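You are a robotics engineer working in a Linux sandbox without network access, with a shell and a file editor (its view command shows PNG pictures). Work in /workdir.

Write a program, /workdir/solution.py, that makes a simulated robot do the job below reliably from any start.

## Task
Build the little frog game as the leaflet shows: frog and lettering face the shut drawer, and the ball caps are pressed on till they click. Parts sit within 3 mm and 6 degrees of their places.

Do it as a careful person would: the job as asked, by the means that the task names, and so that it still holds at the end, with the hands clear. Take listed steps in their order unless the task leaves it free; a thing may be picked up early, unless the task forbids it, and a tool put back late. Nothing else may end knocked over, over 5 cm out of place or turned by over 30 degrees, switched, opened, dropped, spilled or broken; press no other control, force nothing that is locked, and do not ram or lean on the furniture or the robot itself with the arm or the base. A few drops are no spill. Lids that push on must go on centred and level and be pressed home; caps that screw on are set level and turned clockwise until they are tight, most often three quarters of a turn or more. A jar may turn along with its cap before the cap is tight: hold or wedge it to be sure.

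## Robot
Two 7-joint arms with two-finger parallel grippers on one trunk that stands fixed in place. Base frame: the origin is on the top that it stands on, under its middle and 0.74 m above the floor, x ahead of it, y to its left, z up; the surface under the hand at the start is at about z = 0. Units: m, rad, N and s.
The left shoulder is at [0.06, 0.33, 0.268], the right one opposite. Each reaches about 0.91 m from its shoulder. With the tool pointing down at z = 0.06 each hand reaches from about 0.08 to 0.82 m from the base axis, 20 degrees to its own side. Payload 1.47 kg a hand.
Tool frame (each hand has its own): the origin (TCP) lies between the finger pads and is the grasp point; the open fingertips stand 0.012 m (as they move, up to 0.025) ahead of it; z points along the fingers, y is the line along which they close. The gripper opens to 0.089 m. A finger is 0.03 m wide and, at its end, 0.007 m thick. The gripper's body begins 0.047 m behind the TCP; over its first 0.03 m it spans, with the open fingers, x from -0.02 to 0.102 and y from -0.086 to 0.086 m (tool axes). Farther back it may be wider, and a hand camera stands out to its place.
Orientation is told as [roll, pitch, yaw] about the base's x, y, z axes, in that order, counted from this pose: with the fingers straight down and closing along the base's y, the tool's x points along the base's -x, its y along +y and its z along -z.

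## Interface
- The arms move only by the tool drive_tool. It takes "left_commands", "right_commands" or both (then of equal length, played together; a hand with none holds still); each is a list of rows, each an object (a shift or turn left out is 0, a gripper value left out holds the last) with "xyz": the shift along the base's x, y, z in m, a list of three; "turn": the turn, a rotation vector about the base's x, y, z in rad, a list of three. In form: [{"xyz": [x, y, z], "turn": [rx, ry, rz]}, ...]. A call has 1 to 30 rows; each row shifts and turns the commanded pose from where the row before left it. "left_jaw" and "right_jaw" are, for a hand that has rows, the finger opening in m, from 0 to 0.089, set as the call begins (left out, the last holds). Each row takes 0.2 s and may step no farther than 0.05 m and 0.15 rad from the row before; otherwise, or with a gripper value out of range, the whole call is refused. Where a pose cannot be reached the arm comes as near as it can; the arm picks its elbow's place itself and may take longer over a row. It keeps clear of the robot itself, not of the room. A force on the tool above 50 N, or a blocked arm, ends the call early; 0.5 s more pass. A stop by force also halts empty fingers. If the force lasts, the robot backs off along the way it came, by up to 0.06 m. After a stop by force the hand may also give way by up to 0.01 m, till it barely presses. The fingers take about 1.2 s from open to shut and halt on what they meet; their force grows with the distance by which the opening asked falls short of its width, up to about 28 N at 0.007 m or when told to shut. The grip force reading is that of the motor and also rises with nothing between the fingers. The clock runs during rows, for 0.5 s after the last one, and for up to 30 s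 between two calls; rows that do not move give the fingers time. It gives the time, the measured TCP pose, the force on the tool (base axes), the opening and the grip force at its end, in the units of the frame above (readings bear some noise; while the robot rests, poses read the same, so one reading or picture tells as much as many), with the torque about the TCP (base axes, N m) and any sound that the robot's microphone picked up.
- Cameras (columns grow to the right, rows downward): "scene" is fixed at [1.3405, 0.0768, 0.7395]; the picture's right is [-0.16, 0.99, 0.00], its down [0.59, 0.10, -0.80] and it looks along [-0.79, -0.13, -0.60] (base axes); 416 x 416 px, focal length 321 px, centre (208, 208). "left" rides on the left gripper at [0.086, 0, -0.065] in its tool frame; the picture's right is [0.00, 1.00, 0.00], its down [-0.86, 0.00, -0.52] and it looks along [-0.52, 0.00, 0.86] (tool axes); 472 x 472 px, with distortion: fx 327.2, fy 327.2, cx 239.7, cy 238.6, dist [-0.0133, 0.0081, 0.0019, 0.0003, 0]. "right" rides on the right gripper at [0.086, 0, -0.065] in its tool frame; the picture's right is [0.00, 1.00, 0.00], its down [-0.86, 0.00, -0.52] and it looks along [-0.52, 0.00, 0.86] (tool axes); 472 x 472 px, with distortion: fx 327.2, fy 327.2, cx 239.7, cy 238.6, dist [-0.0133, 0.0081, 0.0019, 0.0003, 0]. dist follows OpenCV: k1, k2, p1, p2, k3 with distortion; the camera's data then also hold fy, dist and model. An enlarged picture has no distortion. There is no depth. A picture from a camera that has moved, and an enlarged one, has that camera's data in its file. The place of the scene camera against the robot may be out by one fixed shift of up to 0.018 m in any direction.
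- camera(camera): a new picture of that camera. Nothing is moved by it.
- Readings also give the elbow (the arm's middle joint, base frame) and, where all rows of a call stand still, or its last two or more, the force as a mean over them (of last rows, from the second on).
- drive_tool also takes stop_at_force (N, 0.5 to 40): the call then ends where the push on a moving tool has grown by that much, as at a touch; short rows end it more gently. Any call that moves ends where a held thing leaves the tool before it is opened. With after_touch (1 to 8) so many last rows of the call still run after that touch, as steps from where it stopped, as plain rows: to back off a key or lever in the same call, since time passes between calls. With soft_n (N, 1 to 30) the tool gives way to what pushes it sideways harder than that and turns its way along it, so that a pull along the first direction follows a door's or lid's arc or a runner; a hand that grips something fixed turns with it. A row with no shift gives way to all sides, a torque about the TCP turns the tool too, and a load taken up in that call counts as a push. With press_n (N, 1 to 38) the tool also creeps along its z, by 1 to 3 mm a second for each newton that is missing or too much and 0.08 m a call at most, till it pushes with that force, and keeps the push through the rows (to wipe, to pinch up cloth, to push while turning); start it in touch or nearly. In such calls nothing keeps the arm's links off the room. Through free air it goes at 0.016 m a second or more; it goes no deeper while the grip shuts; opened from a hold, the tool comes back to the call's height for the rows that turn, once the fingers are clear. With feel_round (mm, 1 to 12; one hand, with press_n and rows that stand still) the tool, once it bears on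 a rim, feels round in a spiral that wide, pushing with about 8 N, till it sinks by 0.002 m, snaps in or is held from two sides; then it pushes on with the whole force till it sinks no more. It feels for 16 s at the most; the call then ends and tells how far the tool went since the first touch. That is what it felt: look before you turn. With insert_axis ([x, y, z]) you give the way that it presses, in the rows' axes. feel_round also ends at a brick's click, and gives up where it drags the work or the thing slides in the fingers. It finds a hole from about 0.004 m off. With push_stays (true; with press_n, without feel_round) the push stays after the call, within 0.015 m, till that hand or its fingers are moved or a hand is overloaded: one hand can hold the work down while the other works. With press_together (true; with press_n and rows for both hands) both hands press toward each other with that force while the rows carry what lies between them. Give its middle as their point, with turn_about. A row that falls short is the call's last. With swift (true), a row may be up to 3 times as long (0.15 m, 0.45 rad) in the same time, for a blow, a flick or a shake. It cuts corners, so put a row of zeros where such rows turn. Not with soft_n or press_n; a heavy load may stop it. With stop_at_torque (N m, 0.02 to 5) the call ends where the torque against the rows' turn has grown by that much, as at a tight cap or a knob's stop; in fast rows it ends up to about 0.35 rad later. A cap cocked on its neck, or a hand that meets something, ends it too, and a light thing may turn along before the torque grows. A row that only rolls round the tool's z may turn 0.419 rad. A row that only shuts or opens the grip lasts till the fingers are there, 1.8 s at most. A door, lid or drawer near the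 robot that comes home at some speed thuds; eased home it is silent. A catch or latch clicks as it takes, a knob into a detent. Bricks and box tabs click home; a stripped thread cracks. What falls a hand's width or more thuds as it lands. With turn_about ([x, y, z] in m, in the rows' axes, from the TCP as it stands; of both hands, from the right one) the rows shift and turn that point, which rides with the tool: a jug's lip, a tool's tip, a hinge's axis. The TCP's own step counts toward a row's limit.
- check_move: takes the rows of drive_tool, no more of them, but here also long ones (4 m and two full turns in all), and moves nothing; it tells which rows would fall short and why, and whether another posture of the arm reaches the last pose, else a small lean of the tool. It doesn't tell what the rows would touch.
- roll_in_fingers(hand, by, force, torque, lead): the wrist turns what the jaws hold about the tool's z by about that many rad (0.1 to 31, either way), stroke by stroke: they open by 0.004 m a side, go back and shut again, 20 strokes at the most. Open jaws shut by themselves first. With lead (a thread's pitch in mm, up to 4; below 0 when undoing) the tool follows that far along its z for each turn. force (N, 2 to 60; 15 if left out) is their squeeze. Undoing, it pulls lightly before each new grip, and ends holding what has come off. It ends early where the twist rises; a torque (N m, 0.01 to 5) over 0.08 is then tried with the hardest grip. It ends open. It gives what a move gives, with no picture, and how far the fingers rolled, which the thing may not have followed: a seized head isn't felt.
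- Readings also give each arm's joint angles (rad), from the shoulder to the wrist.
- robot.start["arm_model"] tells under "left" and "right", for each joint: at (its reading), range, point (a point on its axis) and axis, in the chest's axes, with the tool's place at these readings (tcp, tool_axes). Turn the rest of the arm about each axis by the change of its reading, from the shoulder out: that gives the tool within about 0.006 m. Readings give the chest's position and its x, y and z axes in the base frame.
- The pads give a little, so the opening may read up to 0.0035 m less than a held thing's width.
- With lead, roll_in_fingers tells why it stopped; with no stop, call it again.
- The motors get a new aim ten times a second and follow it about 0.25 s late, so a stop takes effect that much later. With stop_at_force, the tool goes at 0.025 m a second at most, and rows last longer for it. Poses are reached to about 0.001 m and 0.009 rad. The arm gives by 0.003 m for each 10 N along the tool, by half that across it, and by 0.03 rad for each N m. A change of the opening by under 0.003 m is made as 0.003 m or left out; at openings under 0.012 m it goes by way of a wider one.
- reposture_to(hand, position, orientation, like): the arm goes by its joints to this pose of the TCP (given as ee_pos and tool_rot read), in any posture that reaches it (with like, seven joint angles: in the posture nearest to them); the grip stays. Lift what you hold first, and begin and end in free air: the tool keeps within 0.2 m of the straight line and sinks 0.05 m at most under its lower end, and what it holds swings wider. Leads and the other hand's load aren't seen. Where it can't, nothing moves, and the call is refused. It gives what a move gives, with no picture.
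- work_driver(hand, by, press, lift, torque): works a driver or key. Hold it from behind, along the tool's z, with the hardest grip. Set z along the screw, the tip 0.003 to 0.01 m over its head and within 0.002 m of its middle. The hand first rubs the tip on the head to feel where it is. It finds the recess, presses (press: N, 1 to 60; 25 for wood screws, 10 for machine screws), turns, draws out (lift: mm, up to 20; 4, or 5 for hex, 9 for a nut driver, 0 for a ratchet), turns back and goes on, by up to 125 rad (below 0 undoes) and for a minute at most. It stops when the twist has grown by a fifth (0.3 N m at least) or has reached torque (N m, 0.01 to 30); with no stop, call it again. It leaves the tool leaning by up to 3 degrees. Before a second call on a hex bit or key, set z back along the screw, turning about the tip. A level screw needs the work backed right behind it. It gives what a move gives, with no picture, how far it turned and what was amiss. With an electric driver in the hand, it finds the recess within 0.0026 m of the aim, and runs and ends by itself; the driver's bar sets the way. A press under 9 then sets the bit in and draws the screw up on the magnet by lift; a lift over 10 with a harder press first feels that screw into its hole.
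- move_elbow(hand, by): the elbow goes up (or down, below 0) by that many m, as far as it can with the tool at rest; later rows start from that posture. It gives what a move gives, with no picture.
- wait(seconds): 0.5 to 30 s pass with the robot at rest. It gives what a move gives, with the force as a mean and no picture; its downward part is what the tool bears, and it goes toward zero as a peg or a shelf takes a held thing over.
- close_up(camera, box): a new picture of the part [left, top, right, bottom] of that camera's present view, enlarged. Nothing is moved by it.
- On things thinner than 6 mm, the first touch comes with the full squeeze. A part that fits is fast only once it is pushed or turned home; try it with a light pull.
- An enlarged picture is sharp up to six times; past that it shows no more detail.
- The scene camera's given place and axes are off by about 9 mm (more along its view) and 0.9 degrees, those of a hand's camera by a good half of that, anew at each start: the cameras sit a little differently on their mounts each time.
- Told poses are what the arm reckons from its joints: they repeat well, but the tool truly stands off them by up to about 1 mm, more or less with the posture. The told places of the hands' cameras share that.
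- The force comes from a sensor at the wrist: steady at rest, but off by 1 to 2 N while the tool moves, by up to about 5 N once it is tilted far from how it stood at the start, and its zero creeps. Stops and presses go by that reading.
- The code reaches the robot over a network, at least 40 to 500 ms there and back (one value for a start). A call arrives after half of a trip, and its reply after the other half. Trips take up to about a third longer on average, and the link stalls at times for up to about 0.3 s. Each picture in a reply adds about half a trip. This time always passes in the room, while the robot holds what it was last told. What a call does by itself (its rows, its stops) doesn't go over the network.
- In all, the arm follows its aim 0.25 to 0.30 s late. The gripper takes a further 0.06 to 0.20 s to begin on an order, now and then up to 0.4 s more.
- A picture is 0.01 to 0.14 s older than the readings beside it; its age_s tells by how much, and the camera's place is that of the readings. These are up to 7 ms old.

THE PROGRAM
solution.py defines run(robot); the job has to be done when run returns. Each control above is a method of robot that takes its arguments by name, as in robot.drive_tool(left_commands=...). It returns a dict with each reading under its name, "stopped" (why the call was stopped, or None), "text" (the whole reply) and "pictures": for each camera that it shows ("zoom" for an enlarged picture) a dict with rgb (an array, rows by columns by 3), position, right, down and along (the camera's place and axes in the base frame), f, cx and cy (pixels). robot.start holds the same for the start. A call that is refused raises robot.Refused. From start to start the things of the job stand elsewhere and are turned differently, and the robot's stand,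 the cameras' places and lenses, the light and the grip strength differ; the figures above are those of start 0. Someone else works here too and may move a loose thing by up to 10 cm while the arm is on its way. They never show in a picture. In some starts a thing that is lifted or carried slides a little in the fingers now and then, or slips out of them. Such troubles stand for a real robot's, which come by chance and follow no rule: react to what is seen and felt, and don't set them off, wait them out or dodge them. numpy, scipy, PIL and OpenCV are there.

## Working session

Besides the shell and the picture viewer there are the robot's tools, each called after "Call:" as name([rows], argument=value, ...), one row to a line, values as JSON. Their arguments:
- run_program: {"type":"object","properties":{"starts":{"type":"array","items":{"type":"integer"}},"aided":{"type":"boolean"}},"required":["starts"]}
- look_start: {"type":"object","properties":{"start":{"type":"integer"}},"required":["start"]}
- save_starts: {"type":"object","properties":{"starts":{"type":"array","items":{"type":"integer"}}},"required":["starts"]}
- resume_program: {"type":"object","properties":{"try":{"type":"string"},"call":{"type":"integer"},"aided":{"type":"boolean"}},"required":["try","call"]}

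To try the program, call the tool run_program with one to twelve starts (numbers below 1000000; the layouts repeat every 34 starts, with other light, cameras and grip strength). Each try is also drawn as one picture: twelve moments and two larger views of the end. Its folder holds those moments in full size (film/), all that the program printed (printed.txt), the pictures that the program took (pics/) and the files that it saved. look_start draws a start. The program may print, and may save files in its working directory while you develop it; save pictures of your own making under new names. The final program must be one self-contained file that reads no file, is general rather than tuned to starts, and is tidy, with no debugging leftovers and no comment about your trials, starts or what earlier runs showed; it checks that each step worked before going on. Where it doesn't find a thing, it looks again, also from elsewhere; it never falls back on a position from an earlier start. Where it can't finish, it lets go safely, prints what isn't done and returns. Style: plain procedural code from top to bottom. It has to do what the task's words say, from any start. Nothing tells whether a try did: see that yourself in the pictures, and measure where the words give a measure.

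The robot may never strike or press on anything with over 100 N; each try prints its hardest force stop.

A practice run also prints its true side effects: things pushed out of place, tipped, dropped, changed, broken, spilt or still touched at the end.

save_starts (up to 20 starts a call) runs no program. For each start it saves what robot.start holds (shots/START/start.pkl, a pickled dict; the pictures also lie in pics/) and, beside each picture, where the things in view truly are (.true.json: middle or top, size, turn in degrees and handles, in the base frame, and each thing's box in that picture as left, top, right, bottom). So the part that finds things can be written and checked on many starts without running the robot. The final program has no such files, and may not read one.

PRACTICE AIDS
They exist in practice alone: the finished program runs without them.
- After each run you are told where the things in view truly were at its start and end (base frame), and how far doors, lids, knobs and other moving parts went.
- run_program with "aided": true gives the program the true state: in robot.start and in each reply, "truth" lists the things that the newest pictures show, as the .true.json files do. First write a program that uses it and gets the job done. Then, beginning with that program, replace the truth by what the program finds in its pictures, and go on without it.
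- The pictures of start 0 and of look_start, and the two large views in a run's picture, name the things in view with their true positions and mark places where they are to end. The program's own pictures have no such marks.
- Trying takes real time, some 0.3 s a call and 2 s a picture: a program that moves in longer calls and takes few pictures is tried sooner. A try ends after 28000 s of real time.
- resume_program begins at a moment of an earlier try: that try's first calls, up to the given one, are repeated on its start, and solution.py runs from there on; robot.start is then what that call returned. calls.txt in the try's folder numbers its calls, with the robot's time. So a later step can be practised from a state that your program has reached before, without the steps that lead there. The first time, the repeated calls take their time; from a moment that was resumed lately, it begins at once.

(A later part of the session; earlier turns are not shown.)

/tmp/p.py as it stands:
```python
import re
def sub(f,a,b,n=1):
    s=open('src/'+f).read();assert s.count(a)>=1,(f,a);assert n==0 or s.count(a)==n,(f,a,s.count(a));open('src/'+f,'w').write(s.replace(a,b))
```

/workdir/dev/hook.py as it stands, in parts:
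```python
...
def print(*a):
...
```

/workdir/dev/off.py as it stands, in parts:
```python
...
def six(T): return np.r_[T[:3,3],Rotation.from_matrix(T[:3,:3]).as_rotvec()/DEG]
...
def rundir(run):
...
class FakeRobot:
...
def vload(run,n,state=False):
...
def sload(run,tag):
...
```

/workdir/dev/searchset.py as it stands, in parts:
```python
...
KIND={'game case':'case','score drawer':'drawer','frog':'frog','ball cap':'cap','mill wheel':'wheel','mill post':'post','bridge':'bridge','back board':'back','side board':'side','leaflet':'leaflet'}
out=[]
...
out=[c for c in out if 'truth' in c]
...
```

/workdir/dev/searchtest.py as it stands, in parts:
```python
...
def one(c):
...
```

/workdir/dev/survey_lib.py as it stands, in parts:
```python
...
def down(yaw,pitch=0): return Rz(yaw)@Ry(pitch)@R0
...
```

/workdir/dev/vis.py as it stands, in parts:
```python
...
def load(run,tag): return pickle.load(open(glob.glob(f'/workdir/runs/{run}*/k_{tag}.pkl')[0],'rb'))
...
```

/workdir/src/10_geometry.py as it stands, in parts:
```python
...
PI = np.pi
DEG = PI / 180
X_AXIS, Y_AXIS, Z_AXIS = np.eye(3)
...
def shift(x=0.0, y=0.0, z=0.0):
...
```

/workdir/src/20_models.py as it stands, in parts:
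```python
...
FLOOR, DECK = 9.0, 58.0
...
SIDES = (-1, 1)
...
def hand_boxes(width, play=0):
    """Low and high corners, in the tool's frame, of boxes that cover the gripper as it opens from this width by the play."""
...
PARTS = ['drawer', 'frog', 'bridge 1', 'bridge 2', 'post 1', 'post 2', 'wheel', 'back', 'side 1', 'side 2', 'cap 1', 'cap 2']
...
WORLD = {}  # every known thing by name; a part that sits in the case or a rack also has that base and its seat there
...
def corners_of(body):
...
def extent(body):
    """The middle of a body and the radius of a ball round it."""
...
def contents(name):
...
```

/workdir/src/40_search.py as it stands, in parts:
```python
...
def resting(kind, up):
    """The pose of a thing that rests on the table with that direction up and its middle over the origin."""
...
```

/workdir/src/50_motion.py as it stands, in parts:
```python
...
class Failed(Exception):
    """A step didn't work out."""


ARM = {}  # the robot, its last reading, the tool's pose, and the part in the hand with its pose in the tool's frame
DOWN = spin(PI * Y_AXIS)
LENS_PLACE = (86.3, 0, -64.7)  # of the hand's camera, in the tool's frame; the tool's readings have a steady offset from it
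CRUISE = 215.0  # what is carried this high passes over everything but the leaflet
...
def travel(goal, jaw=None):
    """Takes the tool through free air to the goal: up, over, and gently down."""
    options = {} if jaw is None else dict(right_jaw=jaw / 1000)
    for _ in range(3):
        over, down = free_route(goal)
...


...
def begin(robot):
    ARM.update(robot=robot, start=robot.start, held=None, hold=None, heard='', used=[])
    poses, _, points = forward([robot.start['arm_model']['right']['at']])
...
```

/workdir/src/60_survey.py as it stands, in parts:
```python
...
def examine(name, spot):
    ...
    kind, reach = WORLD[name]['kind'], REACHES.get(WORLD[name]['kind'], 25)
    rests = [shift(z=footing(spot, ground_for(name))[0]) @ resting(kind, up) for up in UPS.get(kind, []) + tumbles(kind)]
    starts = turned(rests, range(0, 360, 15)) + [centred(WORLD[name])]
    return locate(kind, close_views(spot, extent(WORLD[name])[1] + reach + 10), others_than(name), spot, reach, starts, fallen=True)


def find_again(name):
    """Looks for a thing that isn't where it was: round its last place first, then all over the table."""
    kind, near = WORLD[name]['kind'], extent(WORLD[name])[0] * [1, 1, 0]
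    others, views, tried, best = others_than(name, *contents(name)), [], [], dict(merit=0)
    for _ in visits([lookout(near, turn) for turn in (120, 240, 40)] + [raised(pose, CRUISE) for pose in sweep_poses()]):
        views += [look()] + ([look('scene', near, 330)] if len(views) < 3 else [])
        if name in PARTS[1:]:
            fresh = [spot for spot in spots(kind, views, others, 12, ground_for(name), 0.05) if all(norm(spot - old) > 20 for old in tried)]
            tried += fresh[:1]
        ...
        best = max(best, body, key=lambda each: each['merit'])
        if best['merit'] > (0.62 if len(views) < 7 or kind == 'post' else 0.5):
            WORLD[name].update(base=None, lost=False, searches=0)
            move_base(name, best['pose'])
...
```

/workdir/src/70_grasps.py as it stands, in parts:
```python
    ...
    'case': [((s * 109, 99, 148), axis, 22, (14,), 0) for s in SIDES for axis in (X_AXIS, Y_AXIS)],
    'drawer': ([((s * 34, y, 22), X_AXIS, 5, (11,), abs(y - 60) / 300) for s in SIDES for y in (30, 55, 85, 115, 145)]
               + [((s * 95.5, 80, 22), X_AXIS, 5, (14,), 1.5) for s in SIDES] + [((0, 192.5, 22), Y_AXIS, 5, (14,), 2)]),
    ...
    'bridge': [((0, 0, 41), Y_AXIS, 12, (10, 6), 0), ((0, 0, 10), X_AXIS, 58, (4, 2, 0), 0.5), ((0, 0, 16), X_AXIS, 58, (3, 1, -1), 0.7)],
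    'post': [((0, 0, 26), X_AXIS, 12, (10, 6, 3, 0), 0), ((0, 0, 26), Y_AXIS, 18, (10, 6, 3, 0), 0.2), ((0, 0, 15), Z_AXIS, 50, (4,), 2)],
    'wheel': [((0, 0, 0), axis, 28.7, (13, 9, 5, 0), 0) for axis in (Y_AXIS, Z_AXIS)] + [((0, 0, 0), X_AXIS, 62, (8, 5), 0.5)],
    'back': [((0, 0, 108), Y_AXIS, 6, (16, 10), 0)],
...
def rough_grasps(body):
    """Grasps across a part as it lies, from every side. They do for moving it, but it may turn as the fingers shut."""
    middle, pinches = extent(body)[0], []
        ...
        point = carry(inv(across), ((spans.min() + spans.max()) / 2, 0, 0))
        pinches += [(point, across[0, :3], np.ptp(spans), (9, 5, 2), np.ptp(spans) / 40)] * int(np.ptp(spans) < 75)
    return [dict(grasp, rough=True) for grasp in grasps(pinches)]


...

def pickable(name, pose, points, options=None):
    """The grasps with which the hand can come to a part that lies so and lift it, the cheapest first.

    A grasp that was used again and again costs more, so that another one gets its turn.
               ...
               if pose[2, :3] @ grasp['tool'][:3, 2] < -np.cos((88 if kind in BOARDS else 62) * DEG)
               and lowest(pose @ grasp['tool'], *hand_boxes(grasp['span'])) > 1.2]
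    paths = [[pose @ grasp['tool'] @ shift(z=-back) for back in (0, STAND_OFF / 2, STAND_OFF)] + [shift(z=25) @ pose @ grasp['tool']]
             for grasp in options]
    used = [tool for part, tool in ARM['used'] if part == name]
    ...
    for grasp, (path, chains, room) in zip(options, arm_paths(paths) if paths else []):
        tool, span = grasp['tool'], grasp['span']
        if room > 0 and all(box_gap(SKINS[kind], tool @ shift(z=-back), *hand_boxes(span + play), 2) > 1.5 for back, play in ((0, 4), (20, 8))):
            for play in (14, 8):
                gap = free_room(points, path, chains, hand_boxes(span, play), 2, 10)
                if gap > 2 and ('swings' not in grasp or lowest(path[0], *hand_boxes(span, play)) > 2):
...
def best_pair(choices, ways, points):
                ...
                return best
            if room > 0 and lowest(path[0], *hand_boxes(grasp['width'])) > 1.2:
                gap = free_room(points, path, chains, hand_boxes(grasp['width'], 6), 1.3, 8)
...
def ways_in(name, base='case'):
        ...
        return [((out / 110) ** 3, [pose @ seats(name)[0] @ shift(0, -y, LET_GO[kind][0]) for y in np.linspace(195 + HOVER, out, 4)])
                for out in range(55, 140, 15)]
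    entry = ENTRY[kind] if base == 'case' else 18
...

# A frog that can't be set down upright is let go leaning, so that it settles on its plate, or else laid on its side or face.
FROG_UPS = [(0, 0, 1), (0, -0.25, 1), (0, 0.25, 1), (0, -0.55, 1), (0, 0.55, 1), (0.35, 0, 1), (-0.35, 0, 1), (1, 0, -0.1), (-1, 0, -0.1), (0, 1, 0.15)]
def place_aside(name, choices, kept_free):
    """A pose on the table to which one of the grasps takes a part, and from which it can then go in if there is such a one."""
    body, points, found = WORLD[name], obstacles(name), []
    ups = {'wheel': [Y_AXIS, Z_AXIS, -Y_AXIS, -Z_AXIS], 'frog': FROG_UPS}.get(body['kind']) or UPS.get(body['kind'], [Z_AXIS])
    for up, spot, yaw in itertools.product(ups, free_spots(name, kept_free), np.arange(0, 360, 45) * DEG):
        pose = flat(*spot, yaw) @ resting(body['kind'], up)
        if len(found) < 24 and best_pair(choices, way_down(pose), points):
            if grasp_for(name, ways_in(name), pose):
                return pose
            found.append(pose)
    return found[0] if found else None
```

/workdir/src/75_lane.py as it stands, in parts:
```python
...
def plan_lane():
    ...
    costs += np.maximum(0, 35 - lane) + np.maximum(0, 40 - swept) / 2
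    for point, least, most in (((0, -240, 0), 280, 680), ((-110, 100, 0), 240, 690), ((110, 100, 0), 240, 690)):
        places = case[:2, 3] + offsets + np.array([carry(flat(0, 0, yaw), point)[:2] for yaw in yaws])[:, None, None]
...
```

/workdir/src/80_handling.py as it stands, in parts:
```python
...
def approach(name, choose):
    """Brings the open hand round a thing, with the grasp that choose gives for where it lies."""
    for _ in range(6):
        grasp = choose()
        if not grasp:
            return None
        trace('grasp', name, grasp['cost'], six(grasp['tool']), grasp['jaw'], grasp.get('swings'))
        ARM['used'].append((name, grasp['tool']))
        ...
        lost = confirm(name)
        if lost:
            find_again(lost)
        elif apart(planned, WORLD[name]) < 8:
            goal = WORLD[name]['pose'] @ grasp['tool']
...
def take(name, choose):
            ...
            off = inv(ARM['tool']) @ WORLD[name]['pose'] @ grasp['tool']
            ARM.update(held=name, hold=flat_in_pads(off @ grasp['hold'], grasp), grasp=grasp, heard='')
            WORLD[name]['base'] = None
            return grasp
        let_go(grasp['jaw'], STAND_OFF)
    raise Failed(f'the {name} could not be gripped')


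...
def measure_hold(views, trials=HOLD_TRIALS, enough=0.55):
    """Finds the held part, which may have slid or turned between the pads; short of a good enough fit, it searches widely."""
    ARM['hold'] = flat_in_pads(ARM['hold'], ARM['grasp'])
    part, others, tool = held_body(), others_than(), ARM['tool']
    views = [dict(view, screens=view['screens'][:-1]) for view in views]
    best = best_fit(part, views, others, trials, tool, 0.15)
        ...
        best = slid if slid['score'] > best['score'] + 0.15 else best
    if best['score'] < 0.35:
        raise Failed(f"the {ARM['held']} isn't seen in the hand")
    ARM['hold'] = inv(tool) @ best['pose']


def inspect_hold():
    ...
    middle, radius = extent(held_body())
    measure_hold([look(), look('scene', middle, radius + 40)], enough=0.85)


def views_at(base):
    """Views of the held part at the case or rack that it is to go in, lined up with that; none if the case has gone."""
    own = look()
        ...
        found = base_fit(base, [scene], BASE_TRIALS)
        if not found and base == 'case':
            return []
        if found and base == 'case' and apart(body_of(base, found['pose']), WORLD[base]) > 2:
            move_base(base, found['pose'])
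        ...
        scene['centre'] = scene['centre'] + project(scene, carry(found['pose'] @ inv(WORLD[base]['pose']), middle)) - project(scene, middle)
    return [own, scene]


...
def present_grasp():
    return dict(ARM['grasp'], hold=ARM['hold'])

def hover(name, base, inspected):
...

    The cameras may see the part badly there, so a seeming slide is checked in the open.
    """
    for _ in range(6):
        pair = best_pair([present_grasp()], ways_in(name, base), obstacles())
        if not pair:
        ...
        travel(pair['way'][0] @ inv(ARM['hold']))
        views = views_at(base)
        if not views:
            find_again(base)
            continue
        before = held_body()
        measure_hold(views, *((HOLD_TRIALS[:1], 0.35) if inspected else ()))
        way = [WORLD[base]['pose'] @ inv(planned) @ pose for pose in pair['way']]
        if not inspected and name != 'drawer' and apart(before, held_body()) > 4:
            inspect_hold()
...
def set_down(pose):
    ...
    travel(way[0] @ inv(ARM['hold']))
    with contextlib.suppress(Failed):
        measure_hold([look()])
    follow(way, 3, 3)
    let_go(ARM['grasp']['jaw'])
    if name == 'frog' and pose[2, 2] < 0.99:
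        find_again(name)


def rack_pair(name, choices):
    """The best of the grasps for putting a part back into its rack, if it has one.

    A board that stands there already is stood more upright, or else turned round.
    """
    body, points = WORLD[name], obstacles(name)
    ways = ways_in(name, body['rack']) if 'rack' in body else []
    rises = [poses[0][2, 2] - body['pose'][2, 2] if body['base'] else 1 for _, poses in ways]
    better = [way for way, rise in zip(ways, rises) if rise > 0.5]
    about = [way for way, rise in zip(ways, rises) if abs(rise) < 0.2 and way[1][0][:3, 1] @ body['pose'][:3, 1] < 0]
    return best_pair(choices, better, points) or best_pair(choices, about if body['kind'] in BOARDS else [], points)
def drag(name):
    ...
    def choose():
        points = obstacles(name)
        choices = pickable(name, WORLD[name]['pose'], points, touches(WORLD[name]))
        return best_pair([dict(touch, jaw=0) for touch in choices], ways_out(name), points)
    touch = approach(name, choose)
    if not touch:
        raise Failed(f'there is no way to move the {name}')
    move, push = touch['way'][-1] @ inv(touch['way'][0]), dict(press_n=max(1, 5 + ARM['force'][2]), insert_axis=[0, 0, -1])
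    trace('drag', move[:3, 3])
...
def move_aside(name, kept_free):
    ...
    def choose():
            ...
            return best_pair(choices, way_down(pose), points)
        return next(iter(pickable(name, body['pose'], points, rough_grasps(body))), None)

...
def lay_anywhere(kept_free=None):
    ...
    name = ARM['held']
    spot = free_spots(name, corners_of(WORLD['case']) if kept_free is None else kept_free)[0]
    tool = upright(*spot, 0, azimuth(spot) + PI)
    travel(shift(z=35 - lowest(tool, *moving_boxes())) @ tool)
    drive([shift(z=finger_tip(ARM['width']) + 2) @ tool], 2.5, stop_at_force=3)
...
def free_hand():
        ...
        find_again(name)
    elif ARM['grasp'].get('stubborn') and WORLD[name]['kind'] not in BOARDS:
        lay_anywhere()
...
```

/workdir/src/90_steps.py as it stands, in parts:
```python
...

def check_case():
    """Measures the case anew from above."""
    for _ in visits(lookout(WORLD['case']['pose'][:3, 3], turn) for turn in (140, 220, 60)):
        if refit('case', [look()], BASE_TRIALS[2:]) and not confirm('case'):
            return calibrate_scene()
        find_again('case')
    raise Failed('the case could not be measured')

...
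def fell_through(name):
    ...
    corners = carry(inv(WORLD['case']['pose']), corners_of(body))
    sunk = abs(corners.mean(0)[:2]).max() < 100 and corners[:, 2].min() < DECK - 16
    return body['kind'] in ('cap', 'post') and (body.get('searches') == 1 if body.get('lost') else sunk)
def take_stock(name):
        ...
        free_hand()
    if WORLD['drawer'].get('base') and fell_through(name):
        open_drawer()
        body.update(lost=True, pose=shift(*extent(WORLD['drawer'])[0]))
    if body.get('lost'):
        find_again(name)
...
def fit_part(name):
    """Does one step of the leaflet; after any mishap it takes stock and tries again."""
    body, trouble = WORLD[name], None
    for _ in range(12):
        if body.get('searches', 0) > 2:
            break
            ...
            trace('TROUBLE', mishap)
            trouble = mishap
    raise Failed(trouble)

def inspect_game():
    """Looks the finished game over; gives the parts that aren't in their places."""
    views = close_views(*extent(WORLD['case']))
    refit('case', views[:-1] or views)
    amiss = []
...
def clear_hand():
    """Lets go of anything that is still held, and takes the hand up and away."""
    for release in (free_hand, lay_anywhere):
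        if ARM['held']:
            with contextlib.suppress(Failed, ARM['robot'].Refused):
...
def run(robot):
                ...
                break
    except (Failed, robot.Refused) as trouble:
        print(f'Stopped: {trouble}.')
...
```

```bash
cd /workdir; sed -n '521,559p' runs/042_start307/log.txt | cut -c1-175 | sed 's/  */ /g' | grep -v view; grep "found case" runs/042_start307/log.txt; python - <<'E'
exec(open('dev/off.py').read())
for n in (104,106,108,109,110,111,112,113):
    d=pickle.load(open(rundir('42.307')+f'/v_{n:03d}.pkl','rb'))
    print(n,d['call'],[(np.round(1000*np.array(t['centre'])),t['yaw']) for t in d['truth'] or [] if t['name']=='game case'],six(d['world']['case']['pose'])[[0,1,5]])
E
```

```text
 * grasp cap 2 2.23 [ 11.9 0. 27.4 -0. -105. -0. ] 39 None
 #367 1033s drive 30 {'right_jaw': 0.039} [ 333.1 -168.8 291.2] F [ 0. -0.1 -0.4] w 38.8 j [0.2 0.5] 
 #368 1040s drive 30 {'right_jaw': 0.039} [ 567. -350.5 252.1] F [ 0.1 -0.2 0.2] w 38.8 j [-0.2 2.5] 
 #369 1042s drive 6 {'right_jaw': 0.039} [ 604.2 -451.2 244.8] F [ 0.3 -0.2 0.4] w 38.8 j [-0.3 2.8] 
 #370 1049s drive 4 {'stop_at_force': 10, 'right_jaw': 0.039} [ 603.8 -450.6 99.4] F [ 0.3 -0.1 -0.1] w 38.8 j [-0.3 2.7] 
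 * confirm cap 2 0.71 0.5 [ -0.1 0.1 22.6 -176. -0.5 0.1]
 * grasp cap 2 2.08 [ 11.9 0. 27.4 -0. -105. -0. ] 39 None
 #372 1058s drive 29 {'right_jaw': 0.039} [ 658.1 -442.6 242.4] F [ 0.3 -0.3 -0.3] w 38.8 j [ 0. -0.2] 
 #373 1065s drive 4 {'stop_at_force': 10, 'right_jaw': 0.039} [ 672.7 -446.5 100.3] F [ 0.6 -0.1 0.1] w 38.8 j [ 0. -0.2] 
 * confirm cap 2 0.79 0.68 [ -0.2 -0.7 42.9 176.8 0.5 -0.1]
 * grasp cap 2 2.67 [ 11.9 0. 27.4 -0. -105. -0. ] 39 None
 #375 1074s drive 29 {'right_jaw': 0.039} [ 623.2 -446.7 242.3] F [ 0.5 -0.2 -0.1] w 38.8 j [-0.4 2.8] 
 #376 1080s drive 4 {'stop_at_force': 10, 'right_jaw': 0.039} [ 624.2 -447.1 99.9] F [ 0. -0.3 0.3] w 38.8 j [-0.3 2.6] 
 #377 1082s move_ 0 {'hand': 'right', 'by': 0.3} [ 624.2 -447.1 100.2] F [ 0.2 -0.3 0.1] w 38.8 j [-0.3 2.6] 
 * confirm cap 2 0.67 0.44 [ -0. -3.1 41.1 -177. -0.5 0.1]
 * grasp cap 2 3.07 [ 11.9 -0. 27.4 -142.8 -0. 109.6] 39 None
 #379 1086s drive 7 {'right_jaw': 0.039} [ 659.8 -443.9 243.2] F [ 0.4 -0.4 -0.1] w 38.8 j [-0.3 2.8] 
 #380 1093s drive 4 {'stop_at_force': 10, 'right_jaw': 0.039} [ 673.9 -446.5 99. ] F [ 0.6 -0.1 0.1] w 38.8 j [-0.3 2.8] 
 * confirm cap 2 0.85 0.78 [ -0.2 0.6 33.2 174.8 0.5 -0.1]
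 * grasp cap 2 2.88 [ 11.9 -0. 27.4 -142.8 -0. 109.6] 39 None
 #382 1102s drive 30 {'right_jaw': 0.039} [ 617.1 -446.6 242.5] F [ 0.4 -0.1 0. ] w 38.8 j [ 0. -0.2] 
 #383 1109s drive 4 {'stop_at_force': 10, 'right_jaw': 0.039} [ 615.6 -448.4 100. ] F [ 0.3 -0.2 0.2] w 38.8 j [ 0. -0.3] 
 * confirm cap 2 0.85 0.79 [-0.2 0.9 -2.3 0.3 0. -0. ]
 #385 1113s drive 3 {'stop_at_force': 5} [ 637.4 -446.2 32.3] F [ 0.6 -0.3 -0.3] w 38.8 j [ 0. -0.3] 
 #386 1115s drive 2 {'right_jaw': 0.0} [ 637.3 -446.3 32.2] F [ 0.4 -0.3 -0.2] w 24.4 j [ 0. -0.3] 
 #387 1117s drive 1 [ 637.3 -446.3 32.2] F [ 0.5 -0.4 0. ] w 24.4 j [ 0. -0.3] 
 #388 1118s drive 1 {'stop_at_force': 15} [ 636.8 -446.1 57.2] F [ 0.5 -0.3 -0.3] w 24.4 j [ 0. -0.3] 
 #389 1122s drive 29 [ 619.1 -287.9 86.2] F [ 0.8 -0.4 -0.3] w 0.0 j [ 0.1 -0.3] stopped in row 8 (right hand): the held thing left the tool; the commanded pose is now th
 * DROP cap 2 29 31 [ 619.2 -289. 86.3]
 #390 1126s drive 16 {'right_jaw': 0.012} [425.6 93.3 215.3] F [ 0.2 -0.7 -1. ] w 12.0 j [ 0.3 -0.8] 
 #391 1128s drive 5 [425.6 93. 214.8] F [ 0.2 -0.9 -0.6] w 12.0 j [ 0.3 -0.8] 
 * TRUTH cap 2 ['[ 601. -302. 13.] yaw -139.0 tilt 90', '[291. -94. 186.] yaw -144.0 tilt 0']
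  * AGAIN found case [426.5 -32.5   0.4   0.    0.   67.4] moved [-18.1  32.4]
104 403 [(array([426., -30.,  89.]), 67.0)] [444.67 -64.86  51.55]
106 406 [(array([426., -30.,  89.]), 67.0)] [444.67 -64.86  51.55]
108 409 [(array([426., -30.,  89.]), 67.0)] [444.67 -64.86  51.55]
109 412 [(array([426., -30.,  89.]), 67.0)] [444.67 -64.86  51.55]
110 414 [(array([426., -30.,  89.]), 67.0)] [444.67 -64.86  51.55]
111 416 [(array([426., -30.,  89.]), 67.0)] [444.67 -64.86  51.55]
112 417 [(array([426., -30.,  89.]), 67.0)] [444.67 -64.86  51.55]
113 421 [(array([426., -30.,  89.]), 67.0)] [444.67 -64.86  51.55]
```

```bash
cd /workdir; ns=$(grep -E "^   #(371|374|378|381|384) view" runs/042_start307/log.txt | awk '{print $3}'); python dev/views.py 42.307 5 280m $ns; grep -h "confirm cap" runs/03[468]*/log.txt | awk '{print $5}' | sort -n | head -12 | tr '\n' ' '
```

```text
0.0 0.68 0.72 0.87 0.9 0.92 0.93 0.94 0.94 0.94 0.94 0.94 
```

View /tmp/a.png

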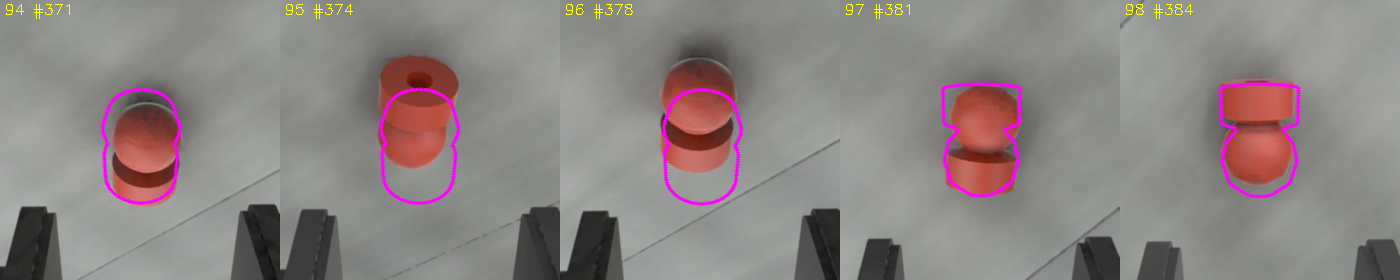

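```bash
cd /workdir
cat > /tmp/e.py <<'E'
exec(open('/tmp/p.py').read())
# time budget
sub('50_motion.py','''    """A step didn't work out."""
''','''    """A step didn't work out."""


class GivenUp(Exception):
    """A step isn't worth another try."""
''')
sub('50_motion.py','''    options = {} if jaw is None else dict(right_jaw=jaw / 1000)
    for _ in range(3):''','''    if ARM['reading']['time_s'] > ARM['deadline']:
        raise GivenUp('a step was tried again and again without success')
    options = {} if jaw is None else dict(right_jaw=jaw / 1000)
    for _ in range(3):''')
sub('50_motion.py',"heard='', used=[])","heard='', used=[], deadline=np.inf)")
# search
sub('60_survey.py','''    rests = [shift(z=footing(spot, ground_for(name))[0]) @ resting(kind, up) for up in UPS.get(kind, []) + tumbles(kind)]
''','''    height, colour = footing(spot, ground_for(name))
    depths = (0, 12) if kind == 'cap' and colour == 'hole' else (0,)
    rests = [shift(z=height - depth) @ resting(kind, up) for depth in depths for up in UPS.get(kind, []) + tumbles(kind)]
''')
sub('60_survey.py',"""    others, views, tried, best = others_than(name, *contents(name)), [], [], dict(merit=0)
""","""    others, views, best = others_than(name, *contents(name)), [], dict(merit=0, score=0)
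    tried = WORLD[name].pop('shunned', [])
""")
sub('60_survey.py',"""spots(kind, views, others, 12, ground_for(name), 0.05) if all(norm(spot - old) > 20 for old in tried)]""",
"""spots(kind, views, others, 12, ground_for(name), 0.03)
                     if all(norm((spot - old)[:2]) > 20 for old in tried)]""")
sub('60_survey.py',"""        if best['merit'] > (0.62 if len(views) < 7 or kind == 'post' else 0.5):
""","""        early = len(views) < (16 if kind == 'post' else 7)  # a doubtful find is taken only once there is no better one
        if best['merit'] > (0.62 if early else 0.52) and best['score'] > (0.55 if early else 0.4):
""")
sub('60_survey.py','''def find_again(name):''','''def shun(name):
    """Counts a part as lost, and has the next search pass over the place where it was thought to be."""
    if name in PARTS[1:] and not WORLD[name].get('base'):
        WORLD[name].update(lost=True, shunned=[extent(WORLD[name])[0]])


def stays_put(name):
    """Looks for a thing that wasn't seen; tells whether it is where it was after all."""
    middle = extent(WORLD[name])[0]
    find_again(name)
    return norm(extent(WORLD[name])[0] - middle) < 5


def find_again(name):''')
# grasps
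sub('70_grasps.py',"""(11,), abs(y - 60) / 300) for s in SIDES for y in (30, 55, 85, 115, 145)]""","""(11,), abs(y - 84) / 70) for s in SIDES for y in (30, 58, 85, 115, 145)]""")
sub('70_grasps.py',"for out in range(55, 140, 15)]","for out in range(52, 145, 15)]")
sub('75_lane.py',"((0, -240, 0), 280, 680)","((0, -255, 0), 280, 680)")
sub('70_grasps.py',"""    'post': [((0, 0, 26), X_AXIS, 12, (10, 6, 3, 0), 0), ((0, 0, 26), Y_AXIS, 18, (10, 6, 3, 0), 0.2), ((0, 0, 15), Z_AXIS, 50, (4,), 2)],
""","""    'post': ([((0, 0, z), axis, width, (10, 6, 3, 0), cost + (26 - z) / 15) for z in (26, 10) for axis, width, cost in ((X_AXIS, 12, 0), (Y_AXIS, 18, 0.2))]
             + [((0, 0, 15), Z_AXIS, 50, (4,), 2)]),
""")
sub('70_grasps.py','''    """Grasps across a part as it lies, from every side. They do for moving it, but it may turn as the fingers shut."""''',
'''    """Grasps across a part as it lies, or across a cap's ball, from every side. They do for moving it, but it may turn in them."""''')
sub('70_grasps.py',"""* int(np.ptp(spans) < 75)
""","""* int(np.ptp(spans) < 75)
        pinches += [((0, 0, 24), across[0, :3], 25, (8, 5, 2), 0.6)] * (body['kind'] == 'cap')
""")
sub('70_grasps.py',"""            if room > 0 and lowest(path[0], *hand_boxes(grasp['width'])) > 1.2:""","""            if room > grasp.get('reserve', 0) and lowest(path[0], *hand_boxes(grasp['width'])) > 1.2:""")
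sub('80_handling.py',"return dict(ARM['grasp'], hold=ARM['hold'])","return dict(ARM['grasp'], hold=ARM['hold'], reserve=-0.06)")
sub('70_grasps.py','''and from which it can then go in if there is such a one."""''','''and from which it can then best go in."""''')
sub('70_grasps.py',"""            if grasp_for(name, ways_in(name), pose):
                return pose
            found.append(pose)
    return found[0] if found else None""","""            grasp = grasp_for(name, ways_in(name), pose)
            found.append((grasp['cost'] if grasp else np.inf, pose))
            if min(cost for cost, _ in found) < 2.2 + len(found) / 6:
                break
    return min(found, key=lambda each: each[0])[1] if found else None""")
# handling
sub('80_handling.py','''with the grasp that choose gives for where it lies."""
    for _ in range(6):''','''with the grasp that choose gives for where it lies.

    A thing that can't be made out from the hand's last stop is trusted once a search has found it at the same place.
    """
    trusted = False
    for _ in range(6):''')
sub('80_handling.py',"""        if lost:
            find_again(lost)
""","""        if lost and not trusted:
            trusted = stays_put(lost)
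""")
sub('80_handling.py',"""        let_go(grasp['jaw'], STAND_OFF)
    raise Failed""","""        let_go(grasp['jaw'], STAND_OFF)
    shun(name)
    raise Failed""")
sub('80_handling.py',"""grasp=grasp, heard='')""","""grasp=dict(grasp, taken=ARM['tool']), heard='')""")
sub('80_handling.py','''short of a good enough fit, it searches widely."""''','''short of a good enough fit, it searches widely.

    Tells whether the part is seen.
    """''')
sub('80_handling.py',"""    if best['score'] < 0.35:
        raise Failed(f"the {ARM['held']} isn't seen in the hand")
    ARM['hold'] = inv(tool) @ best['pose']
""","""    if best['score'] > 0.35:
        ARM['hold'] = inv(tool) @ best['pose']
    return best['score'] > 0.35
""")
sub('80_handling.py',"""    measure_hold([look(), look('scene', middle, radius + 40)], enough=0.85)
""","""    if not measure_hold([look(), look('scene', middle, radius + 40)], enough=0.85):
        raise Failed(f"the {ARM['held']} isn't seen in the hand")
""")
sub('80_handling.py','''lined up with that; none if the case has gone."""''','''lined up with that, and whether that is seen there."""''')
sub('80_handling.py',"""        if not found and base == 'case':
            return []
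        if found and base == 'case' and""","""        if found and base == 'case' and""")
sub('80_handling.py',"    return [own, scene]\n","    return [own, scene], bool(seen or found) or base != 'case'\n")
sub('80_handling.py',"""so a seeming slide is checked in the open.
    \"\"\"
    for _ in range(6):""","""so a seeming slide is checked in the open.
    \"\"\"
    trusted = False
    for _ in range(6):""")
sub('80_handling.py',"""        views = views_at(base)
        if not views:
            find_again(base)
            continue
        before = held_body()
        measure_hold(views, *((HOLD_TRIALS[:1], 0.35) if inspected else ()))
""","""        views, seen = views_at(base)
        if not seen and not trusted:
            trusted = stays_put(base)
            continue
        before = held_body()
        seen = measure_hold(views, *((HOLD_TRIALS[:1], 0) if inspected else ()))
        if not seen and name == 'drawer':
            raise Failed("the drawer isn't seen in the hand")
""")
sub('80_handling.py',"if not inspected and name != 'drawer' and apart(before, held_body()) > 4:","if not inspected and name != 'drawer' and (not seen or apart(before, held_body()) > 4):")
sub('80_handling.py',"""    with contextlib.suppress(Failed):
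        measure_hold([look()])
    follow(way, 3, 3)
    let_go(ARM['grasp']['jaw'])
    if name == 'frog' and pose[2, 2] < 0.99:
        find_again(name)
""","""    measure_hold([look()])
    follow(way, 3, 3)
    let_go(ARM['grasp']['jaw'])
    WORLD[name]['pose'] = shift(*extent(WORLD[name])[0][:2]) @ centred(dict(WORLD[name], pose=pose))
    if name == 'frog' and pose[2, 2] < 0.99:
        find_again(name)


def put_back():
    \"\"\"Sets the held part down where it was taken from; the table straightens it if it has turned between the pads.\"\"\"
    tool = ARM['grasp']['taken']
    measure_hold([look()])
    travel(shift(z=20 - lowest(tool, *moving_boxes())) @ tool)
    drive([tool], 2.5, stop_at_force=8)
    ARM['hold'] = inv(ARM['tool']) @ WORLD[ARM['held']]['pose']
    let_go(ARM['grasp']['jaw'])
""")
sub('80_handling.py',"""    if not touch:
        raise Failed""","""    if not touch:
        shun(name)
        raise Failed""")
sub('80_handling.py',"""    spot = free_spots(name, corners_of(WORLD['case']) if kept_free is None else kept_free)[0]
    tool = upright(*spot, 0, azimuth(spot) + PI)
""","""    places = free_spots(name, corners_of(WORLD['case']) if kept_free is None else kept_free)
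    if not places:
        return put_back()
    tool = upright(*places[0], 0, azimuth(places[0]) + PI)
""")
sub('80_handling.py',"""    elif ARM['grasp'].get('stubborn') and""","""    elif name == 'drawer':
        put_back()
    elif ARM['grasp'].get('stubborn') and""")
# steps
sub('90_steps.py',"""    check_case()
    find_again('drawer')
    note_base('drawer')
""","""    check_case()
    note_base('drawer')
    if WORLD['drawer']['base']:
        shut_drawer()
        raise Failed('the drawer is jammed')
    find_again('drawer')
""")
sub('90_steps.py',"corners[:, 2].min() < DECK - 16","corners[:, 2].max() < DECK + 6")
sub('90_steps.py',"""    if WORLD['drawer'].get('base') and fell_through(name):
        open_drawer()
""","""    if WORLD['drawer'].get('base') and fell_through(name):
        body['searches'] = 2
        open_drawer()
""")
sub('90_steps.py',"""    body, trouble = WORLD[name], None
    for _ in range(12):""","""    body, trouble = WORLD[name], None
    ARM['deadline'] = ARM['reading']['time_s'] + PATIENCE
    for _ in range(12):""")
sub('90_steps.py',"""            trouble = mishap
    raise Failed(trouble)""","""            trouble = mishap
    raise GivenUp(trouble)""")
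sub('90_steps.py',"""def check_case():""","""PATIENCE = 2000  # seconds that one step may take


def check_case():""")
sub('90_steps.py',"""    views = close_views(*extent(WORLD['case']))
""","""    ARM['deadline'] = np.inf
    views = close_views(*extent(WORLD['case']))
""")
sub('90_steps.py',"""    for release in (free_hand, lay_anywhere):
""","""    ARM['deadline'] = np.inf
    for release in (free_hand, lay_anywhere, put_back):
""")
sub('90_steps.py',"except (Failed, robot.Refused) as trouble:","except (Failed, GivenUp, robot.Refused) as trouble:")
E
python /tmp/e.py && cat > /tmp/q.py <<'E'
exec(open('dev/off.py').read())
def trace(*a): pass
S=pickle.load(open('/tmp/searches.pkl','rb'))
def plan(name):
    body,points=WORLD[name],obstacles(name);t=time.time()
    g=grasp_for(name,ways_in(name))
    if g: return 'direct %.2f'%g['cost']
    ch=pickable(name,body['pose'],points);pair=rack_pair(name,ch)
    if pair: return 'rack'
    pose=place_aside(name,ch,corners_of(WORLD['case']))
    if pose is not None:
        g=grasp_for(name,ways_in(name),pose);return 'aside (%d) then %s %.0fs'%(len(ch),g and round(g['cost'],2),time.time()-t)
    r=pickable(name,body['pose'],points,rough_grasps(body))
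    return 'rough %d %s'%(len(r),r and (round(r[0]['cost'],2),six(body['pose']@r[0]['tool']).round(),r[0]['span']))
for c in S:
    if (c['run'],c['name']) in [('42.303','post 1'),('42.303','cap 2'),('42.305','cap 2'),('42.306','cap 1'),('42.300','post 1'),('42.311','post 2'),('42.309','cap 2'),('38.206','cap 2'),('42.302','cap 2'),('36.61','post 1')] and c['exams'] and c['truth']:
        name=c['name'];begin(FakeRobot(0));sload(c['run'],'drawer');ARM.update(used=[])
        p=[1000*np.array(t['centre']) for t in c['truth']]
        es=[e for e in c['exams'] if min(norm((e[0]-q)[:2]) for q in p)<25]
        if not es: continue
        spot,ns,m=es[0];vs=[vload(c['run'],n,True) for n in ns];close_views=lambda *a:vs
        b=examine(name,spot);WORLD[name].update(pose=b['pose'],lost=False,base=None)
        print(c['run'],name,'%.2f %.2f d%.0f'%(b['merit'],b['score'],min(norm(extent(b)[0]-q) for q in p)),'tilt %.0f'%(np.arccos(b['pose'][2,2])/DEG),fell_through(name),plan(name))
E
export OMP_NUM_THREADS=1 OPENBLAS_NUM_THREADS=1; time python /tmp/q.py
```

```text
Still running in the background as job /tmp/bash_jobs.1000/4e41663469ba (pid 13378).
```

```bash
cat /tmp/bash_jobs.1000/4e41663469ba/stdout /tmp/bash_jobs.1000/4e41663469ba/stderr; ps aux | grep python | head
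```

```text
agent    13404  0.0  0.0   4320  2672 ?        S    00:07   0:00 grep python
```

```bash
cd /workdir; kill -INT 13384; sleep 3; cat /tmp/bash_jobs.1000/4e41663469ba/stdout; grep -E "File|Error|Interrupt" /tmp/bash_jobs.1000/4e41663469ba/stderr | tail -12
```

```text
36.61 post 1 0.64 0.51 d15 tilt 136 False rough 14 (np.float64(1.62), array([391.,  77.,  33.,  66., 158.,  -5.]), np.float64(34.26810945836931))
38.206 cap 2 0.40 0.20 d35 tilt 110 False rough 24 (np.float64(1.69), array([ 484.,  -84.,   86., -165.,  -68.,   -6.]), np.float64(38.52106872665878))
42.300 post 1 0.70 0.73 d2 tilt 0 False direct 4.40
42.302 cap 2 0.95 0.98 d1 tilt 91 False aside (3) then 2.48 5s
42.302 cap 2 0.97 0.99 d2 tilt 91 False direct 3.42
42.303 post 1 0.82 0.86 d2 tilt 180 False rough 775 (np.float64(0.42), array([ 308.,  110.,   40., -166.,  -69.,   -1.]), np.float64(16.79735373627233))
42.303 post 1 0.89 0.90 d2 tilt 180 False aside (440) then 2.85 16s
42.303 post 1 0.89 0.89 d2 tilt 180 False rough 1700 (np.float64(0.32), array([ 511., -350.,   40., -127., -127.,   -0.]), np.float64(12.664651340906062))
42.303 post 1 0.86 0.86 d2 tilt 180 False rough 1746 (np.float64(0.32), array([ 518., -351.,   40., -143.,  110.,    0.]), np.float64(12.804277256493206))
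42.303 post 1 0.88 0.93 d2 tilt 90 False aside (72) then 2.59 14s
42.303 cap 2 0.59 0.49 d4 tilt 139 False rough 0 []
42.305 cap 2 0.71 0.58 d4 tilt 153 False rough 0 []
42.305 cap 2 0.78 0.69 d4 tilt 49 False rough 0 []
42.306 cap 1 0.69 0.54 d2 tilt 72 False rough 0 []
42.306 cap 1 0.96 0.98 d4 tilt 90 False direct 2.65
  File "/tmp/q.py", line 23, in <module>
  File "/tmp/q.py", line 13, in plan
  File "/workdir/src/70_grasps.py", line 130, in pickable
  File "/workdir/src/70_grasps.py", line 104, in free_room
  File "/workdir/src/50_motion.py", line 102, in gap_at
  File "/workdir/src/50_motion.py", line 87, in box_gap
KeyboardInterrupt
```

```bash
cd /workdir; cat > dev/drops.py <<'E'
import glob,re,sys,pickle,numpy as np
n=0
for d in sorted(glob.glob('/workdir/runs/0[2-9]*')):
    k=int(d.split('/')[-1][:3])
    if k<int(sys.argv[1]) or k in (39,40,41) or not glob.glob(d+'/log.txt'): continue
    L=open(d+'/log.txt').read().split('\n');name=None;t0=0;n+=1;prev=None
    for i,l in enumerate(L):
        m=re.match(r'  \* grasp (\w+( \d(?= ))?) ',l)
        if m: name=m[1]
        m=re.match(r'   #(\d+) (\d+)s drive (\d+) (\{.*\})? *\[([^\]]*)\]',l)
        if m:
            if "'right_jaw': 0.0}" in l and 'left the tool' not in l: t0=int(m[2]);p0=m[5]
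            if 'left the tool' in l and "'right_jaw'" not in l:
                nxt=[x for x in L[i:i+60] if 'AGAIN found' in x or 'GAVE' in x][:1]
                print(d.split('/')[-1][:3],d.split('start')[1],name,'t',int(m[2])-t0,'from',np.array(p0.split(),float).round(),'at',np.array(m[5].split(),float).round(),re.sub(' +',' ',nxt[0])[15:50] if nxt else '')
print(n,'runs')
E
python dev/drops.py 27
```

```text
027 3 cap 1 t 7 from [ 660. -466.   32.] at [ 642. -354.  260.] cap 1 [-250.2 -30.8 -56.7 33.8 -9.5
027 3 cap 1 t 7 from [ 552. -267.   29.] at [ 463. -206.  273.] cap 1 [-237.8 127.4 35.6 146.3 -42.
027 4 bridge 1 t 3 from [284. 247.  71.] at [285. 247.  96.] bridge 1 [ 3.2 -4.8 -30. 0.2 -0.4 -
027 4 cap 1 t 38 from [ 529. -254.   26.] at [ 528. -251.   52.] 1 the hand did not arrive (stopped 
027 5 post 1 t 5 from [368. 163.  61.] at [368. 162. 233.] post 1 [ -65.9 -28.2 -178.3 0.1 -0.
027 5 cap 2 t 8 from [ 817. -332.   30.] at [ 571. -304.  249.] cap 2 [-218.4 36.8 -55.1 -173.8 -0.
027 7 cap 2 t 6 from [ 801. -381.   31.] at [ 674. -174.  258.] cap 2 [-328.5 37.6 291.3 -11.2 -17.
033 3 case t 46 from [354.  18. 159.] at [490. 130. 160.] case [560.5 18.1 0.1 0. -0. 69.5] m
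033 3 cap 1 t 4 from [ 663. -470.   32.] at [ 663. -470.   57.] cap 1 [ 689.2 -476.9 12.5 -7.8 -90.
033 3 cap 2 t 7 from [ 426. -211.   29.] at [ 453. -183.  250.] cap 2 [ 471.1 -161.6 12.7 11.7 -90.
033 7 cap 2 t 4 from [ 807. -372.   30.] at [ 762. -367.  248.] cap 2 [ 798.2 -180.9 12.6 69.9 -67.
033 7 cap 2 t 7 from [ 795. -196.   30.] at [ 530. -346.  202.] cap 2 [ 514.2 -199.1 13. 78.5 -60.9
034 13 cap 2 t 3 from [458.  12. 183.] at [458.  -0. 249.] cap 2 [399.5 10.4 12.8 11.7 -91.8 1
034 14 cap 1 t 7 from [ 603. -551.   30.] at [ 639. -342.   92.] cap 1 [ 696.7 -363.9 12.2 21.7 -88.
034 16 case t 77 from [ 532. -202.  159.] at [404.  22. 163.] 
034 19 cap 2 t 7 from [ 624. -216.   26.] at [ 691. -130.   85.] cap 2 [ 654.2 -131.6 11.6 123.5 -15
034 20 case t 36 from [532.  81. 160.] at [411. -19. 160.] case [ 507.6 -106.3 0.2 -0. 0. 10. 
036 58 drawer t 3 from [ 626. -277.   36.] at [ 626. -277.   61.] drawer [ 633.7 -323.3 0.1 -0. 0. -3
036 59 cap 2 t 6 from [ 511. -460.   30.] at [ 484. -370.  218.] cap 2 [ 480.6 -399.9 12.4 -29. -88.
036 61 bridge 1 t 4 from [283. 247.  71.] at [359. 160. 161.] bridge 1 [ 251.2 177. 45.3 -158. -6
036 61 post 1 t 6 from [368. 163.  57.] at [443.  65. 147.] 
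036 62 side 2 t 5 from [195.  87.  70.] at [350.  72. 280.] side 2 [263.8 66.7 0.1 32.8 79.8 11
038 206 cap 1 t 6 from [ 490. -260.   26.] at [528.  60. 105.] cap 1 [ 447. 39.3 34.7 0.2 -179. 0.
038 210 wheel t 6 from [ 303. -196.   26.] at [ 283. -192.   82.] wheel [ 254.6 -150.8 13.9 0.2 -0. 1
042 300 cap 2 t 6 from [ 746. -450.   28.] at [ 746. -357.   96.] cap 2 [ 527.6 -124.1 90.4 140.5 66.
042 302 frog t 5 from [ 380. -377.   34.] at [ 467. -356.  148.] frog [ 458.3 -412.6 40. 82.5 138.4 
042 305 post 2 t 9 from [333. 199.  56.] at [403.  88. 150.] post 2 [388.5 87.6 5.5 -15.2 -90. -
042 306 wheel t 15 from [ 449. -156.   86.] at [ 710. -469.   32.] wheel [ 687.4 -465.6 13.7 0.3 0.1 1
042 307 wheel t 5 from [ 416. -309.   26.] at [ 416. -309.   62.] wheel [ 401.2 -306.8 14.2 0.1 0.1 7
042 307 cap 2 t 7 from [ 637. -446.   32.] at [ 619. -288.   86.] cap 2 [ 589.5 -290.3 12.5 99. -46.6
042 310 frog t 5 from [405. -56. 112.] at [407. -51. 135.] frog [408.9 -61.4 64.1 7.6 -15.4 50
042 311 wheel t 7 from [ 615. -313.   30.] at [ 572. -186.  109.] wheel [ 633.4 -386.8 13. 0. 0.2 17.
042 311 wheel t 8 from [ 535. -313.   33.] at [ 538. -258.   89.] wheel [ 491.9 -234.2 13.1 0.1 0.1 2
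64 runs
```

```bash
cd /workdir
cat > /tmp/e.py <<'E'
exec(open('/tmp/p.py').read())
sub('70_grasps.py','''def pickable(name, pose, points, options=None):
    """The grasps with which the hand can come to a part that lies so and lift it, the cheapest first.
''','''def pickable(name, pose, points, options=None, most=400):
    """Up to that many grasps with which the hand can come to a part that lies so and lift it, the cheapest first.
''')
sub('70_grasps.py',"""               and lowest(pose @ grasp['tool'], *hand_boxes(grasp['span'])) > 1.2]
""","""               and lowest(pose @ grasp['tool'], *hand_boxes(grasp['span'])) > 1.2]
    options.sort(key=lambda grasp: grasp['cost'] + pose[2, :3] @ grasp['tool'][:3, 2])
""")
sub('70_grasps.py',"""        tool, span = grasp['tool'], grasp['span']
        if room > 0 and all(""","""        tool, span = grasp['tool'], grasp['span']
        if len(found) == most:
            break
        if room > 0 and all(""")
sub('70_grasps.py',"most=400","most=None")
sub('80_handling.py',"pickable(name, body['pose'], points, rough_grasps(body))","pickable(name, body['pose'], points, rough_grasps(body), 40)")
sub('80_handling.py',"touches(WORLD[name]))","touches(WORLD[name]), 300)")
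sub('70_grasps.py',"""# A frog that can't be set down upright""","""# What may point up in a part that is laid down. A frog that can't be set down upright""")
sub('70_grasps.py',"""# What may point up in a part that is laid down. A frog that can't be set down upright is let go leaning, so that it settles on its plate, or else laid on its side or face.
FROG_UPS = [(0, 0, 1), (0, -0.25, 1), (0, 0.25, 1), (0, -0.55, 1), (0, 0.55, 1), (0.35, 0, 1), (-0.35, 0, 1), (1, 0, -0.1), (-1, 0, -0.1), (0, 1, 0.15)]
""","""# What may point up in a part that is laid down. A frog that can't be set down upright is let go leaning,
# so that it settles on its plate, or else laid on its side or face.
LAYS = {'wheel': [Y_AXIS, Z_AXIS, -Y_AXIS, -Z_AXIS], 'post': [X_AXIS, -X_AXIS, Y_AXIS, -Y_AXIS], 'bridge': [Y_AXIS, -Y_AXIS],
        'cap': [X_AXIS, -X_AXIS, Y_AXIS, -Y_AXIS, Z_AXIS],
        'frog': [(0, 0, 1), (0, -0.25, 1), (0, 0.25, 1), (0, -0.55, 1), (0, 0.55, 1), (0.35, 0, 1), (-0.35, 0, 1),
                 (1, 0, -0.1), (-1, 0, -0.1), (0, 1, 0.15)]}
""")
sub('70_grasps.py',"""    ups = {'wheel': [Y_AXIS, Z_AXIS, -Y_AXIS, -Z_AXIS], 'frog': FROG_UPS}.get(body['kind']) or UPS.get(body['kind'], [Z_AXIS])
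    for up, spot, yaw in itertools.product(ups, free""","""    for up, spot, yaw in itertools.product(LAYS.get(body['kind'], [Z_AXIS]), free""")
E
python /tmp/e.py; sed -i "s/rough_grasps(body))/rough_grasps(body),40)/; s/in \[('42.303','post 1').*\] and c/in [('42.303','post 1'),('42.311','post 2'),('42.309','cap 2'),('42.302','cap 2')] and c/" /tmp/q.py; export OMP_NUM_THREADS=1 OPENBLAS_NUM_THREADS=1; time timeout 500 python -u /tmp/q.py; cat dev/drop_plan.py
```

```text
42.302 cap 2 0.95 0.98 d1 tilt 91 False aside (3) then 2.48 5s
42.302 cap 2 0.97 0.99 d2 tilt 91 False direct 3.42
42.303 post 1 0.82 0.86 d2 tilt 180 False aside (175) then None 62s
42.303 post 1 0.89 0.90 d2 tilt 180 False aside (440) then 2.85 18s
42.303 post 1 0.89 0.89 d2 tilt 180 False aside (446) then 2.85 29s
42.303 post 1 0.86 0.86 d2 tilt 180 False aside (602) then 2.85 32s
42.303 post 1 0.88 0.93 d2 tilt 90 False aside (72) then 2.59 15s
42.309 cap 2 0.53 0.40 d44 tilt 151 False rough 6 (np.float64(1.86), array([ 492.,   63.,   90.,  -94., -123.,  -24.]), np.float64(26.52615591400656))
42.311 post 2 0.74 0.81 d3 tilt 117 False aside (40) then 2.85 10s
def plan_drops(D, rng):
    first = rng.choice(['frog', 'frog', 'bridge 1', 'bridge 2', 'post 1', 'post 2', 'wheel', 'wheel'])
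    D.update(skip=False, parts=[str(first), str(rng.choice(['cap 1', 'cap 2']))])
real	4m29.407s
user	4m26.660s
sys	0m0.608s
```

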